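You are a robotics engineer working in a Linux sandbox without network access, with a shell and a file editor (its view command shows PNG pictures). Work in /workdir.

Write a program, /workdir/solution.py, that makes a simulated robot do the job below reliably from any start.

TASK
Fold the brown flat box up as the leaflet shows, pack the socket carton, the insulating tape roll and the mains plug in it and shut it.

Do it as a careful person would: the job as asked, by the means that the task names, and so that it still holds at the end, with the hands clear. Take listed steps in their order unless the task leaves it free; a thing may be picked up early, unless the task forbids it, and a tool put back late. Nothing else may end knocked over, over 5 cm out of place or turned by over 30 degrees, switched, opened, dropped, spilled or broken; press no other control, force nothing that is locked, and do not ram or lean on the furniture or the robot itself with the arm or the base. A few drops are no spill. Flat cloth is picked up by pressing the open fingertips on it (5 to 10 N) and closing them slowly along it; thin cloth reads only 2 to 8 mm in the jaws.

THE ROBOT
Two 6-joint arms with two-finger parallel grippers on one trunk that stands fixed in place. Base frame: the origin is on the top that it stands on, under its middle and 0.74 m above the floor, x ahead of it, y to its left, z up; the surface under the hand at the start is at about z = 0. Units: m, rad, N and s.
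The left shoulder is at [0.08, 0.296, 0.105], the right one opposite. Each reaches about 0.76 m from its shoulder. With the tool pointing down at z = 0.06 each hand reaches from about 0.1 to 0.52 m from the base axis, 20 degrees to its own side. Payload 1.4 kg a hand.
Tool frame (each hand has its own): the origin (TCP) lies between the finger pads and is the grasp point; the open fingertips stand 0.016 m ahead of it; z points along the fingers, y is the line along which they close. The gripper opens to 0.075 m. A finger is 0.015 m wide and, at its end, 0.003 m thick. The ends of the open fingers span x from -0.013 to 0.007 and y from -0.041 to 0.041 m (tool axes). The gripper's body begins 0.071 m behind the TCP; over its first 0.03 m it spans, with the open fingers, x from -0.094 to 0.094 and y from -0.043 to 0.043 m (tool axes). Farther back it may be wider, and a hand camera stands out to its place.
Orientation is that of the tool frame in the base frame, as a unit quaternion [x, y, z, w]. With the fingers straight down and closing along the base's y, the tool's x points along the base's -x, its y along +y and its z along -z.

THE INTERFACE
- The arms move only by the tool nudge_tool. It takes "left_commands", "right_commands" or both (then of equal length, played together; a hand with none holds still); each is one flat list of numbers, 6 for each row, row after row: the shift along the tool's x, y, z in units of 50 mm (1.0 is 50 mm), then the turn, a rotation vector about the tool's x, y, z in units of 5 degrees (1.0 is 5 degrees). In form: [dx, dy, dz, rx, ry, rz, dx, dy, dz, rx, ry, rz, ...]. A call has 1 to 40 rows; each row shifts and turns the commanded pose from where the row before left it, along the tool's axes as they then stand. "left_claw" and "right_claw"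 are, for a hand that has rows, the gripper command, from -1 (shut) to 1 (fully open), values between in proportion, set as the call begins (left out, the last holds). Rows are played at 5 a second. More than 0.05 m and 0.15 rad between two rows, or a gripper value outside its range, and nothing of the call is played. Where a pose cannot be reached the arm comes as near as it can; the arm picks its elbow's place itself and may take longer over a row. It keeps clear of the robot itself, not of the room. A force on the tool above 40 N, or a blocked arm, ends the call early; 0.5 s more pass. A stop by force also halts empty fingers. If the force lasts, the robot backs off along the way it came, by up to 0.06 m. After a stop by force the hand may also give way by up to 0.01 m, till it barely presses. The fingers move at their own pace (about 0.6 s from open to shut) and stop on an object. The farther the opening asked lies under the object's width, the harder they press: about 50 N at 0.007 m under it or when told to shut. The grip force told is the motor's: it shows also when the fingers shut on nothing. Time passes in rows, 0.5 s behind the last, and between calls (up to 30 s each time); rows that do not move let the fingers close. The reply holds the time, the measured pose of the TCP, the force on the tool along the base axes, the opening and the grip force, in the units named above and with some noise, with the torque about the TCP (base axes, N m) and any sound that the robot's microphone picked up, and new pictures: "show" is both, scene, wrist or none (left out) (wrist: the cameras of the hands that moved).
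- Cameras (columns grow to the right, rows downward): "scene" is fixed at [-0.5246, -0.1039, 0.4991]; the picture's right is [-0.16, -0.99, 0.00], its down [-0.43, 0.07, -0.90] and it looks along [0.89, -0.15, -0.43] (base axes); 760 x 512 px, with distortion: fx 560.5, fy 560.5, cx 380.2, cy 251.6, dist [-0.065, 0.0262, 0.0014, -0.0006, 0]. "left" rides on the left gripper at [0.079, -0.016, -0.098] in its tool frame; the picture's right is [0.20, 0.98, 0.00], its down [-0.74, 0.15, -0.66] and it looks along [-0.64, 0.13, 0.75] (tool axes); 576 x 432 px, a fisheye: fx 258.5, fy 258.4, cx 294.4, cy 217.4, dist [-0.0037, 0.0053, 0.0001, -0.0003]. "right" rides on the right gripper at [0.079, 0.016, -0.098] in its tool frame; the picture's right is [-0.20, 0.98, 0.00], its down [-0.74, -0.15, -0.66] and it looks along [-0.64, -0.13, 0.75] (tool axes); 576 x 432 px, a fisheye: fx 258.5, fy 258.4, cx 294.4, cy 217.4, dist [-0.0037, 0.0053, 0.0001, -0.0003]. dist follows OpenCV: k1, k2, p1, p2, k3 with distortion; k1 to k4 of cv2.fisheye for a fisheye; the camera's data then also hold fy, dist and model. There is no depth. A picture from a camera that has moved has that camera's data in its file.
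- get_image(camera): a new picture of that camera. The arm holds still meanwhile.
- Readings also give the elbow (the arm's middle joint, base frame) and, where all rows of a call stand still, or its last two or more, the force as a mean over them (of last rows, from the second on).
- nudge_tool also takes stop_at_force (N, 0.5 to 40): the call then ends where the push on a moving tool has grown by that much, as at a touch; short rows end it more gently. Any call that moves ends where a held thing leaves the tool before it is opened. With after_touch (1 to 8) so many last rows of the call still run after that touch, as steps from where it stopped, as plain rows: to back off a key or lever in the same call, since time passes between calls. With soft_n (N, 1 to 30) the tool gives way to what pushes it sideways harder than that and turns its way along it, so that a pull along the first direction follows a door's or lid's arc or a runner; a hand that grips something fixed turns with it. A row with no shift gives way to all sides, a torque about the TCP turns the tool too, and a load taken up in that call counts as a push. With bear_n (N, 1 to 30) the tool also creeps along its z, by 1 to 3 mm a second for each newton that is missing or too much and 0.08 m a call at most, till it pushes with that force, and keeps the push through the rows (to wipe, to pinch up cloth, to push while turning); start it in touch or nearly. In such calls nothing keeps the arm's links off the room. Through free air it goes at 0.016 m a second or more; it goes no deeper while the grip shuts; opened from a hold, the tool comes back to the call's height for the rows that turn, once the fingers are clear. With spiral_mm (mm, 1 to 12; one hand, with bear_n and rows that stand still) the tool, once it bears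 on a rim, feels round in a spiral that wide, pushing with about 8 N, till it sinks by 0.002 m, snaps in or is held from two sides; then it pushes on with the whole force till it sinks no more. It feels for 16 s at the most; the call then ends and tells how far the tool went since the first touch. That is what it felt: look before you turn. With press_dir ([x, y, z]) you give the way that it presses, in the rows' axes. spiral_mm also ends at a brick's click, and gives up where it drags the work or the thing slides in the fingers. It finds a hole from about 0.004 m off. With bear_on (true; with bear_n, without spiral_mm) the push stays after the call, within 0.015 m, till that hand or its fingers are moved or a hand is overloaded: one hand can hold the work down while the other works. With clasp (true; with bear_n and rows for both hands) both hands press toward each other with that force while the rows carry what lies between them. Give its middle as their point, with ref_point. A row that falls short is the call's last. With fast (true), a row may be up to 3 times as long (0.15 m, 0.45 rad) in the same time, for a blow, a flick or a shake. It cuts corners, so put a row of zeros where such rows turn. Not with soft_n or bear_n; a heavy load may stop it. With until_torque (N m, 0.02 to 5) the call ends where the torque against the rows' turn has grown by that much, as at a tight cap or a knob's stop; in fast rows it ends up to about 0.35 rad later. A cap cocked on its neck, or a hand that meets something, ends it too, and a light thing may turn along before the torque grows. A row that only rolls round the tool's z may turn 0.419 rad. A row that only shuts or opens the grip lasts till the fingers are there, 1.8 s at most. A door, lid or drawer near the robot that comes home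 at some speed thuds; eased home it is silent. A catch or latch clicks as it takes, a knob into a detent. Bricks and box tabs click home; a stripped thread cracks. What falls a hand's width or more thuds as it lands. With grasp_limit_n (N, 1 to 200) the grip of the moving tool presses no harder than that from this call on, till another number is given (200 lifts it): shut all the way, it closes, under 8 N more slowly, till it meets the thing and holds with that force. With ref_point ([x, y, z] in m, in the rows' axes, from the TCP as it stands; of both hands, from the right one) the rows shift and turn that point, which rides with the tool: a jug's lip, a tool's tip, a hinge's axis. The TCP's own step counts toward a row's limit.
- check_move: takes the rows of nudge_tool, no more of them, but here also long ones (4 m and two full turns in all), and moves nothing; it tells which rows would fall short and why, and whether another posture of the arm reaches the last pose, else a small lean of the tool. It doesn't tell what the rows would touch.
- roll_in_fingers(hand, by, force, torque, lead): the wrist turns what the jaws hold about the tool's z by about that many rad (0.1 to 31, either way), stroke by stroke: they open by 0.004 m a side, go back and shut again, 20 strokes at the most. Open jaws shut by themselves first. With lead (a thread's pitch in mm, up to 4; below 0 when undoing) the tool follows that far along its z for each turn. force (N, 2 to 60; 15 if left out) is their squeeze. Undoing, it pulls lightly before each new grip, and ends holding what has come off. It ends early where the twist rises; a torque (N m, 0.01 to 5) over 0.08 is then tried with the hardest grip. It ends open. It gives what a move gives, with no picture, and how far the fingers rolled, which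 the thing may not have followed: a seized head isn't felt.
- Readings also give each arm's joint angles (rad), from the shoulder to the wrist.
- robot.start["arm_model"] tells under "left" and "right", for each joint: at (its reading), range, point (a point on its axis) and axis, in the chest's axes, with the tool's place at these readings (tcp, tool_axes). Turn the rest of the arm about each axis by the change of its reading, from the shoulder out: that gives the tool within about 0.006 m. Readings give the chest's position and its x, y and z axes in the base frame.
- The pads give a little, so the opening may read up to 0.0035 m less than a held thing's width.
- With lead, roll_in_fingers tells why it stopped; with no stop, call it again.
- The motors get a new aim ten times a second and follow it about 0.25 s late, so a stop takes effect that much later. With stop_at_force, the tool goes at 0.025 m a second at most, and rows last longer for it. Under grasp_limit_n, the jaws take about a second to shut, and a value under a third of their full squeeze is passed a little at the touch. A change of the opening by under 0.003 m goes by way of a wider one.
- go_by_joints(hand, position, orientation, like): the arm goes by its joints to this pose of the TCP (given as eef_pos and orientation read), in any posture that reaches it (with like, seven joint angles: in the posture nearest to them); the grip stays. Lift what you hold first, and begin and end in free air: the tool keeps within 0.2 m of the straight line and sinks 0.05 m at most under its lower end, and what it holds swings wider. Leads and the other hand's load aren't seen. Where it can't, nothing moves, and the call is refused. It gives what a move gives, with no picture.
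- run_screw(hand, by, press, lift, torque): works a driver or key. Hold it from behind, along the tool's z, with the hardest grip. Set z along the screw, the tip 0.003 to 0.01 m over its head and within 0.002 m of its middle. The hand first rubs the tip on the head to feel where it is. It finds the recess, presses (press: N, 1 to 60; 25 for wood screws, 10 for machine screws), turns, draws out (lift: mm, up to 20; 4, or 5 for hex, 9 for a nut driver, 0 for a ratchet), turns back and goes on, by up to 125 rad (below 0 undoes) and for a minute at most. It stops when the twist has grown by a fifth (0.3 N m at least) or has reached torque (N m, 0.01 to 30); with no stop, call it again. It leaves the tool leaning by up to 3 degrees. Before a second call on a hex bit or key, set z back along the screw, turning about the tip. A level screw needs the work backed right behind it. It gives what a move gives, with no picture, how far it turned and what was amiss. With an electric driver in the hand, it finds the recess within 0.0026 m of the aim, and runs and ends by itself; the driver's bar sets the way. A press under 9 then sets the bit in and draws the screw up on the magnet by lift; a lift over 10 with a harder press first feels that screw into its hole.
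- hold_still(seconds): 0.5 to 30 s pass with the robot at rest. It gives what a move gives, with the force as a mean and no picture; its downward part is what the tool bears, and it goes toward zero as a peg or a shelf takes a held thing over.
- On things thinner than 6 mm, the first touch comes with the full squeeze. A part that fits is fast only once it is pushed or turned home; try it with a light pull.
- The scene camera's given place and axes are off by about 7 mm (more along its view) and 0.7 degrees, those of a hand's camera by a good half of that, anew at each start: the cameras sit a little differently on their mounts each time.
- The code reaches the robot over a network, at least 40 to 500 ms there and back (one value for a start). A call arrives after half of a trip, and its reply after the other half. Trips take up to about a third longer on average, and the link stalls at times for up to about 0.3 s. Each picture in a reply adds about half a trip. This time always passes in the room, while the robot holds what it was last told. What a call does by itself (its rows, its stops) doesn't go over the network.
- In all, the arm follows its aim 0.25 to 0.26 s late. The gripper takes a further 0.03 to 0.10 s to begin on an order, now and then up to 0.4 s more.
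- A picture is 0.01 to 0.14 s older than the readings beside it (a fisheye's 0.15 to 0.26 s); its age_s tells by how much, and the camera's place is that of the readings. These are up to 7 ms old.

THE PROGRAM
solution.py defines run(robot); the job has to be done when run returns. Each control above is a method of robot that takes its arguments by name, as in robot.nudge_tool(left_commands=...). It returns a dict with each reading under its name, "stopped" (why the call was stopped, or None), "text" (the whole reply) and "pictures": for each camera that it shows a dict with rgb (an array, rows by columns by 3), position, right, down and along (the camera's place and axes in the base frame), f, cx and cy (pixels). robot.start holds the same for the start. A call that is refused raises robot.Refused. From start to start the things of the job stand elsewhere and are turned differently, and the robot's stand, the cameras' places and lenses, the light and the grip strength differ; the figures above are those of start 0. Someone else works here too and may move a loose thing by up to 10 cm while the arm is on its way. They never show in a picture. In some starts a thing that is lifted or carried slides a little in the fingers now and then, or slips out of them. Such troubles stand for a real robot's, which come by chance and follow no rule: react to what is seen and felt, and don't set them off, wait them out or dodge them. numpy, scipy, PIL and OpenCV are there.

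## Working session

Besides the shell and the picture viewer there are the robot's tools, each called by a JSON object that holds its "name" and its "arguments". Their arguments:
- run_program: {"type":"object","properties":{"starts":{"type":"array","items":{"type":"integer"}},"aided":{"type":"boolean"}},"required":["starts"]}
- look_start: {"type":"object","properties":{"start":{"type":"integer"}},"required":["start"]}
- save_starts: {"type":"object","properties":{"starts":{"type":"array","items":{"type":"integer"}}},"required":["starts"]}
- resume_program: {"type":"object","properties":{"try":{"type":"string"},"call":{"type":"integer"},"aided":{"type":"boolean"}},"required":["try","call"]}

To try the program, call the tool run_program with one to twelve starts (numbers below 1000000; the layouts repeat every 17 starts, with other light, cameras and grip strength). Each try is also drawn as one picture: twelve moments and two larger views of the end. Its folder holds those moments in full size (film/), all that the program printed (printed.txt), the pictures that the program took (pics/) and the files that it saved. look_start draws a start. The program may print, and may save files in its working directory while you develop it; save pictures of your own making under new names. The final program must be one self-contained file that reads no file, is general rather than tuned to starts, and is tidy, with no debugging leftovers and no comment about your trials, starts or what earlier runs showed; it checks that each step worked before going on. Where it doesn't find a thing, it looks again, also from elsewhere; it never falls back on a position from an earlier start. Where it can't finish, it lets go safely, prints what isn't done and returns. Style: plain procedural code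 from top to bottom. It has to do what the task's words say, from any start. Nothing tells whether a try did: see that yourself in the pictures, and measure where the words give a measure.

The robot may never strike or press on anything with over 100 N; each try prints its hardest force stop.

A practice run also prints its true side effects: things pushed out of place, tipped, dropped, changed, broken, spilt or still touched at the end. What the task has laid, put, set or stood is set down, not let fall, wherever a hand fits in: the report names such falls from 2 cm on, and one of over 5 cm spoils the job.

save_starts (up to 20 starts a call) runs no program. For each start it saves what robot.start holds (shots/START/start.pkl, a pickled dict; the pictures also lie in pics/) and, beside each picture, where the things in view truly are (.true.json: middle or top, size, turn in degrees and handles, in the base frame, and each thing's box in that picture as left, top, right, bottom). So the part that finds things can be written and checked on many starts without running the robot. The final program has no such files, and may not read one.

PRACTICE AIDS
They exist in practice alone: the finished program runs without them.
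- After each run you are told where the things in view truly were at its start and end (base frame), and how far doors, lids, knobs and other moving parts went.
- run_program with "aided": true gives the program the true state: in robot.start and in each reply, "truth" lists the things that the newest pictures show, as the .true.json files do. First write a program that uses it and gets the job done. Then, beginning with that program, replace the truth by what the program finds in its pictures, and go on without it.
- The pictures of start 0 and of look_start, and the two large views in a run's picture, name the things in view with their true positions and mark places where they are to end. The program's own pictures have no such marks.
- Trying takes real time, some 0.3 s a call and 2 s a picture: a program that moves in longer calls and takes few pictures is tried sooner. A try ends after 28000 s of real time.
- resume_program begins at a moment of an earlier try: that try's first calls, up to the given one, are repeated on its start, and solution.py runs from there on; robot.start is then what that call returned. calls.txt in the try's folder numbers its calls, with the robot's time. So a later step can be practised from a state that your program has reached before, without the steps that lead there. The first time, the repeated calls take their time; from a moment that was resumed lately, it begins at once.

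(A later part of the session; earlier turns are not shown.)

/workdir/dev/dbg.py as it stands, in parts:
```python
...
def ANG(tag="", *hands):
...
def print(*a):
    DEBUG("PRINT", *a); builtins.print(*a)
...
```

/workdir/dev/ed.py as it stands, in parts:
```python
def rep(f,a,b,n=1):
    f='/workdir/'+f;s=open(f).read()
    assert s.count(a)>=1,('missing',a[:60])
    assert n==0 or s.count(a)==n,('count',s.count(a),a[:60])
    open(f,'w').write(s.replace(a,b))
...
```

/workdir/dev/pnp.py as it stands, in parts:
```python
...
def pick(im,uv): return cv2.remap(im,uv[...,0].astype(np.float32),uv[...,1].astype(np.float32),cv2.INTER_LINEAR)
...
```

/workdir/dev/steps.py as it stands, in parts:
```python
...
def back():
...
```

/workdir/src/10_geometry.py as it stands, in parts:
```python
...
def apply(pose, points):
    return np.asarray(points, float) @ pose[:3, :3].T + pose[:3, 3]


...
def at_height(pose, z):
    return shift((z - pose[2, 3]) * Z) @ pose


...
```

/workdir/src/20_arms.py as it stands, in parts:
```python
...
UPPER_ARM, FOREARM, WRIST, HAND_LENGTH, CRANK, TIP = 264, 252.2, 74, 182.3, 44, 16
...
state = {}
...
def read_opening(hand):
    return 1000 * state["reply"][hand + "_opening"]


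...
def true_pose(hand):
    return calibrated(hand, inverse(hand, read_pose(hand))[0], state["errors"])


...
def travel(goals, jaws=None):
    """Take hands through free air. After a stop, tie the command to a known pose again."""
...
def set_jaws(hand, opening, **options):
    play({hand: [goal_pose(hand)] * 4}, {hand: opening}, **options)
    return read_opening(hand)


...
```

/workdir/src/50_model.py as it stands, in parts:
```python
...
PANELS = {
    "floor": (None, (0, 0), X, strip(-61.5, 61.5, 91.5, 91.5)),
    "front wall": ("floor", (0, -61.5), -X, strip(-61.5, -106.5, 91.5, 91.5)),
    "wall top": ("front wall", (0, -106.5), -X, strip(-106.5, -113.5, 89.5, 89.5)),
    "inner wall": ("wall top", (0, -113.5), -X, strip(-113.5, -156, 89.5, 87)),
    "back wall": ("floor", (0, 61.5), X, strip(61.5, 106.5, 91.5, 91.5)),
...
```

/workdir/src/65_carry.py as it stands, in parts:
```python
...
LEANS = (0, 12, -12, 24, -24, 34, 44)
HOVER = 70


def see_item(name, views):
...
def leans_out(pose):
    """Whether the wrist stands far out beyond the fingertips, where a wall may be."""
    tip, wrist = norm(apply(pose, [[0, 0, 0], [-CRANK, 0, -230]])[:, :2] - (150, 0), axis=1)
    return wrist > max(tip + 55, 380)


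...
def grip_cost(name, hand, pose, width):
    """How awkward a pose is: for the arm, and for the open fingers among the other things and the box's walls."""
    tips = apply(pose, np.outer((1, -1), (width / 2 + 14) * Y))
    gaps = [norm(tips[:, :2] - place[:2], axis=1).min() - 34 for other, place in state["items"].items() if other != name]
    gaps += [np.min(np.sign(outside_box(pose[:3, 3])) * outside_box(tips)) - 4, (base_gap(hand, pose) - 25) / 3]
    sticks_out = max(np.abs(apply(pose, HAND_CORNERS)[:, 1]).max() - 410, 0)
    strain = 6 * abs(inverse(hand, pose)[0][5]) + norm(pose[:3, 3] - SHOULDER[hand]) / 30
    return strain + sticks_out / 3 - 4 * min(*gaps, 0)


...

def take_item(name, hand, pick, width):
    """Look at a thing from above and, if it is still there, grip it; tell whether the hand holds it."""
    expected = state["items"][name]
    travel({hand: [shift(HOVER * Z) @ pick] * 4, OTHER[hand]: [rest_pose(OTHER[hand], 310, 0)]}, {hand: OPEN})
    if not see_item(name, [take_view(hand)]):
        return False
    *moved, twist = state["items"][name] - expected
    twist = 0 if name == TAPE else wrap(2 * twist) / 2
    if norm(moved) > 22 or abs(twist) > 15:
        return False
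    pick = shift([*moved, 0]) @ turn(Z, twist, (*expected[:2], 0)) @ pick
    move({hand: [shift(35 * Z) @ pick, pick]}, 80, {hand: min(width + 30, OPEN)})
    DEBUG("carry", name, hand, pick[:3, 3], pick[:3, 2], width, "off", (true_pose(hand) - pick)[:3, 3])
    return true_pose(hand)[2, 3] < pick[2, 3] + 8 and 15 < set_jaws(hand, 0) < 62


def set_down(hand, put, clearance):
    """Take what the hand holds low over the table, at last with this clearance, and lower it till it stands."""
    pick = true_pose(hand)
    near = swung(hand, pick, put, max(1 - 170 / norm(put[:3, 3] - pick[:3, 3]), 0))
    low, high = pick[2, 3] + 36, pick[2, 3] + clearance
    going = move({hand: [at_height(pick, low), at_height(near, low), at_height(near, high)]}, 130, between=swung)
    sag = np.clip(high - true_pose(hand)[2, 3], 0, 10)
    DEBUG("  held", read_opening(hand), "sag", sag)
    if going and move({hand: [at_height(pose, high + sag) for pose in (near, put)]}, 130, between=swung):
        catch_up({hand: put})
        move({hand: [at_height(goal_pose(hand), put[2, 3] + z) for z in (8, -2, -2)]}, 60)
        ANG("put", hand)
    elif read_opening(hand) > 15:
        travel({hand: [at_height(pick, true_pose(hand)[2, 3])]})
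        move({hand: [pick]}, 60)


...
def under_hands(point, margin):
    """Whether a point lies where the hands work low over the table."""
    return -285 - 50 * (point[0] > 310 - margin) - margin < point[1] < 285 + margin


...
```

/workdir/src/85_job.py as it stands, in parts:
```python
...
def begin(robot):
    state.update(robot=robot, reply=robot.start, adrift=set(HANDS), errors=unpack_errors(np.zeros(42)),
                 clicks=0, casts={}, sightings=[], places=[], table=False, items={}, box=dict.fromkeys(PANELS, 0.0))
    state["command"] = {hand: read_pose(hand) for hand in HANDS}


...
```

View /workdir/v/a.png

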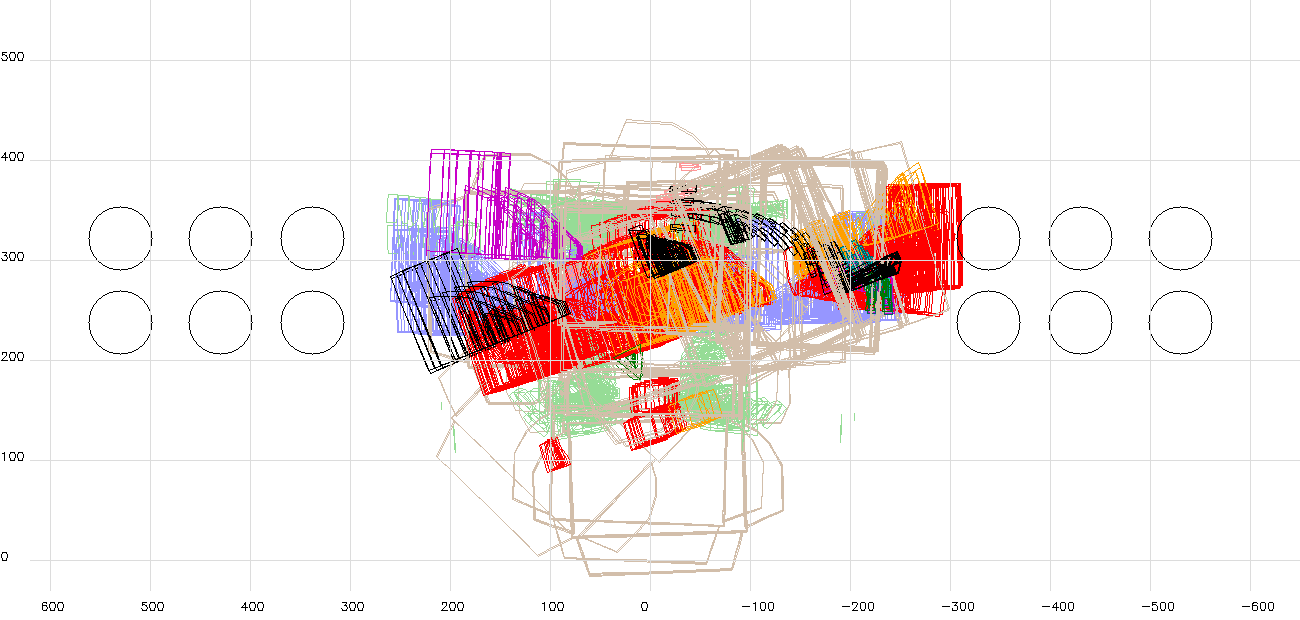

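View /workdir/start0/pics/000_scene.png

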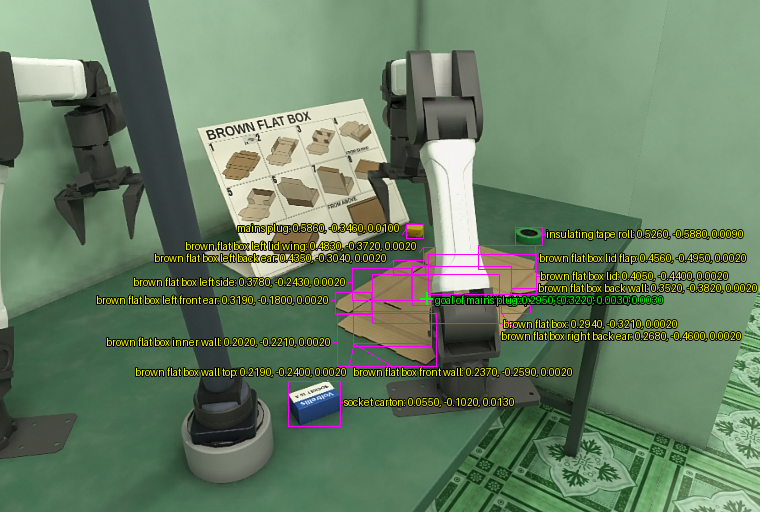

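```bash
cd /workdir && for r in 083_start0 083_start12 090_start0; do echo $r; grep -nE "blocked|^carry" runs/$r/log.txt | cut -c1-170 | head -8; done; grep -h " put " runs/111*/log.txt runs/10[0-9]*/log.txt 2>/dev/null | sed -E 's/.*put [lr]\[[-0-9]+ [-0-9]+ ([-0-9.]+)\].*/\1/' | sort -n | tr '\n' ' '
```

```text
083_start0
12:carry socket carton left [  44.5 -105.     5.5] [-0.2 -0.1 -1. ] [219.  336.8   5.5] 56
15:   ! 53 [('stopped', 'stopped in row 27 (left hand): the arm was blocked; the commanded pose is now the measured one'), ('stopped in row 27 (left hand)', 'the arm was 
20:carry socket carton left [  49. -102.    4.] [ 0.  0. -1.] [220. 338.   4.] 56
131:carry mains plug right [ 583.2 -367.2    6.8] [ 0.4 -0.2 -0.9] [299.8 -15.8   9.8] 36
138:carry socket carton left [216.7 337.    5.5] [ 0.2 -0.1 -1. ] [299.3 -62.8   8.5] 34
145:carry tape roll right [ 512.3 -604.2    7.9] [ 0.5 -0.3 -0.8] [299.1  40.6  10.9] 57
083_start12
11:   ! 57 [('stopped', "stopped in row 19 (left hand): the arm was blocked (arm near the robot's body); the commanded pose is now the measured one"), ('stopped in row 19
14:carry mains plug left [130.5 221.2   5.5] [ 0.2  0.  -1. ] [219.1 338.3   5.5] 70
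18:   ! 72 [('stopped', "stopped in row 20 (left hand): the arm was blocked (arm near the robot's body); the commanded pose is now the measured one"), ('stopped in row 20
21:carry mains plug left [130.5 221.2   5.5] [ 0.2  0.  -1. ] [219.1 338.3   5.5] 70
25:   ! 87 [('stopped', "stopped in row 19 (left hand): the arm was blocked (arm near the robot's body); the commanded pose is now the measured one"), ('stopped in row 19
28:carry mains plug left [129.9 222.2   5.5] [ 0.2  0.  -1. ] [219.1 338.3   5.5] 70
32:   ! 102 [('stopped', "stopped in row 20 (left hand): the arm was blocked (arm near the robot's body); the commanded pose is now the measured one"), ('stopped in row 2
35:carry mains plug left [130.5 221.2   5.5] [ 0.2  0.  -1. ] [219.1 338.3   5.5] 70
090_start0
12:carry socket carton left [  44.  -105.     5.5] [-0.2 -0.1 -1. ] 56 off [-2.1 -0.4  2.9]
16:   ! 56 [('stopped', 'stopped in row 7 (left hand): the arm was blocked; the commanded pose is now the measured one'), ('stopped in row 7 (left hand)', 'the arm was bl
21:carry socket carton left [  47. -102.    4.] [ 0.  0. -1.] 56 off [-1.   0.1  3.2]
142:carry socket carton left [238. 340.   4.] [ 0.  0. -1.] 34 off [ 1.7 -1.8  1.3]
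152:carry tape roll right [ 511.9 -602.6    7.9] [ 0.6 -0.1 -0.8] 57 off [0.2 0.3 3.8]
163:carry mains plug right [ 583.2 -366.7    6.8] [ 0.4 -0.2 -0.9] 36 off [ 1.4 -0.5 -0.7]
4.2 4.2 4.5 4.8 5.0 5.1 5.1 5.1 5.1 5.2 5.4 5.5 5.7 5.8 6.0 6.0 6.0 6.2 6.3 6.4 6.5 6.6 6.6 6.7 6.7 6.7 6.7 6.7 6.9 6.9 7.3 7.4 7.4 7.5 7.5 7.6 7.6 7.7 7.8 7.9 7.9 8.0 8.0 8.0 8.1 8.1 8.1 8.1 8.2 8.3 8.3 8.3 8.5 8.6 8.7 8.7 8.8 8.9 8.9 8.9 9.1 9.8 10.1 10.1 10.2 10.4 10.9 24.6 31.2 
```

```bash
cd /workdir && python3 - <<'E'
import numpy as np,cv2
p=np.array([-0.5246,-0.1039,0.4991]);R=np.c_[[-0.16,-0.99,0],[-0.43,0.07,-0.90],[0.89,-0.15,-0.43]]
K=np.array([[560.5,0,380.2],[0,560.5,251.6],[0,0,1]]);d=np.array([-0.065,0.0262,0.0014,-0.0006,0])
for px in [(20,308),(100,277),(140,262),(215,232),(470,183),(638,218)]:
    u=cv2.undistortPoints(np.array([[px]],float),K,d)[0,0];r=R@np.r_[u,1];print(px,(1000*(p-r*p[2]/r[2])).round())
E
cat dev/ed.py
```

```text
(20, 308) [385. 382.  -0.]
(100, 277) [484. 272.   0.]
(140, 262) [538. 209.   0.]
(215, 232) [669.  73.   0.]
(470, 183) [ 908. -600.    0.]
(638, 218) [ 596. -924.    0.]
def rep(f,a,b,n=1):
    f='/workdir/'+f;s=open(f).read()
    assert s.count(a)>=1,('missing',a[:60])
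    assert n==0 or s.count(a)==n,('count',s.count(a),a[:60])
    open(f,'w').write(s.replace(a,b))
def fn(f,name,new):
    import re
    f='/workdir/'+f;s=open(f).read()
    a=s.index('def '+name+'(');m=re.search(r'\n\n+(?=\S|\Z)',s[a:])
    b=a+m.end() if m else len(s)
    open(f,'w').write(s[:a]+(new.strip('\n')+'\n\n\n' if new.strip() else '')+s[b:])
```

```bash
cd /workdir && python3 - <<'E'
import sys; sys.path.insert(0,'dev')
from ed import *
f='src/65_carry.py'
rep(f,'''    return -285 - 50 * (point[0] > 310 - margin) - margin < point[1] < 285 + margin
''','''    x, y = point[:2]
    return x < 440 + margin and -285 - 50 * (x > 310 - margin) - margin < y < 285 + margin
''')
rep(f,'''HOVER = 70
''','''HOVER = 70
WRIST_TOP = (-CRANK, 0, -230)
''')
rep(f,'''apply(pose, [[0, 0, 0], [-CRANK, 0, -230]])''','''apply(pose, [(0, 0, 0), WRIST_TOP])''')
rep(f,'''    return strain + sticks_out / 3 - 4 * min(*gaps, 0)
''','''    near_block = sum(max(140 - norm(apply(pose, WRIST_TOP) - wrist), 0) for wrist in state["blocked"])
    return strain + sticks_out / 3 + near_block / 2 - 4 * min(*gaps, 0)
''')
rep(f,'''    return true_pose(hand)[2, 3] < pick[2, 3] + 8 and 15 < set_jaws(hand, 0) < 62
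''','''    return is_down(hand, pick, 8) and 15 < set_jaws(hand, 0) < 62
''')
rep(f,'''def take_item(''','''def is_down(hand, pose, slack):
    """Whether the hand has come down to this pose; if not, later plans avoid the wrist's place."""
    arrived = true_pose(hand)[2, 3] < pose[2, 3] + slack
    if not arrived:
        state["blocked"].append(apply(pose, WRIST_TOP))
    return arrived


def take_item(''')
rep(f,'''        ANG("put", hand)
    elif read_opening(hand) > 15:
        travel({hand: [at_height(pick, true_pose(hand)[2, 3])]})
''','''        ANG("put", hand)
    if read_opening(hand) > 15 and not is_down(hand, put, clearance - 26):
        travel({hand: [at_height(pose, high + sag) for pose in (true_pose(hand), pick)]})
''')
rep(f,'''and lower it till it stands."""''','''and stand it there or else back."""''')
rep('src/85_job.py','''places=[], table=False, items={}, box=dict.fromkeys(PANELS, 0.0))''','''places=[], table=False, blocked=[], items={},
                 box=dict.fromkeys(PANELS, 0.0))''')
E
sed -n '/^def set_down/,/^def carry/p' src/65_carry.py
```

```text
def set_down(hand, put, clearance):
    """Take what the hand holds low over the table, at last with this clearance, and stand it there or else back."""
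    pick = true_pose(hand)
    near = swung(hand, pick, put, max(1 - 170 / norm(put[:3, 3] - pick[:3, 3]), 0))
    low, high = pick[2, 3] + 36, pick[2, 3] + clearance
    going = move({hand: [at_height(pick, low), at_height(near, low), at_height(near, high)]}, 130, between=swung)
    sag = np.clip(high - true_pose(hand)[2, 3], 0, 10)
    DEBUG("  held", read_opening(hand), "sag", sag)
    if going and move({hand: [at_height(pose, high + sag) for pose in (near, put)]}, 130, between=swung):
        catch_up({hand: put})
        move({hand: [at_height(goal_pose(hand), put[2, 3] + z) for z in (8, -2, -2)]}, 60)
        ANG("put", hand)
    if read_opening(hand) > 15 and not is_down(hand, put, clearance - 26):
        travel({hand: [at_height(pose, high + sag) for pose in (true_pose(hand), pick)]})
        move({hand: [pick]}, 60)


def carry(name, goals, clearance=36):
```

```bash
cd /workdir && python3 - <<'E'
import sys; sys.path.insert(0,'dev')
from ed import *
f='src/65_carry.py'
rep(f,'''    arrived = true_pose(hand)[2, 3] < pose[2, 3] + slack
''','''    *aside, above = (true_pose(hand) - pose)[:3, 3]
    arrived = norm(aside) < 30 and above < slack
''')
E
./fin && awk 'length>130' solution.py | wc -l; python3 - <<'E'
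import ast,re
s=open('/workdir/solution.py').read();t=ast.parse(s)
names=[]
for n in t.body:
    if isinstance(n,(ast.FunctionDef,ast.ClassDef)): names.append(n.name)
    if isinstance(n,ast.Assign): names+=[x.id for tt in n.targets for x in ast.walk(tt) if isinstance(x,ast.Name)]
print([n for n in names if len(re.findall(r'\b'+n+r'\b',s))<2])
import builtins
for f in t.body:
    if isinstance(f,ast.FunctionDef):
        st={x.id for x in ast.walk(f) if isinstance(x,ast.Name) and isinstance(x.ctx,ast.Store)}|{a.arg for x in ast.walk(f) if isinstance(x,ast.arguments) for a in x.args+[y for y in (x.vararg,x.kwarg) if y]}|{x.name for x in ast.walk(f) if isinstance(x,(ast.FunctionDef,ast.ExceptHandler)) and x is not f}
        ld={x.id for x in ast.walk(f) if isinstance(x,ast.Name) and isinstance(x.ctx,ast.Load)}
        un=st-ld-{'_',None}; ud=ld-st-set(names)-set(dir(builtins))-{'np','cv2','inv','norm','suppress','product','least_squares','Rotation'}
        if un or ud: print(f.name,un,ud)
E
```

```text
1701 lines
0
['run']
straight {'hand'} set()
rise set() {'height'}
fold_ears {'attempt'} set()
turn_box {'attempt'} set()
lock_front {'attempt'} set()
fold_tab {'attempt'} set()
shut {'attempt'} set()
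prepare {'attempt'} set()
```

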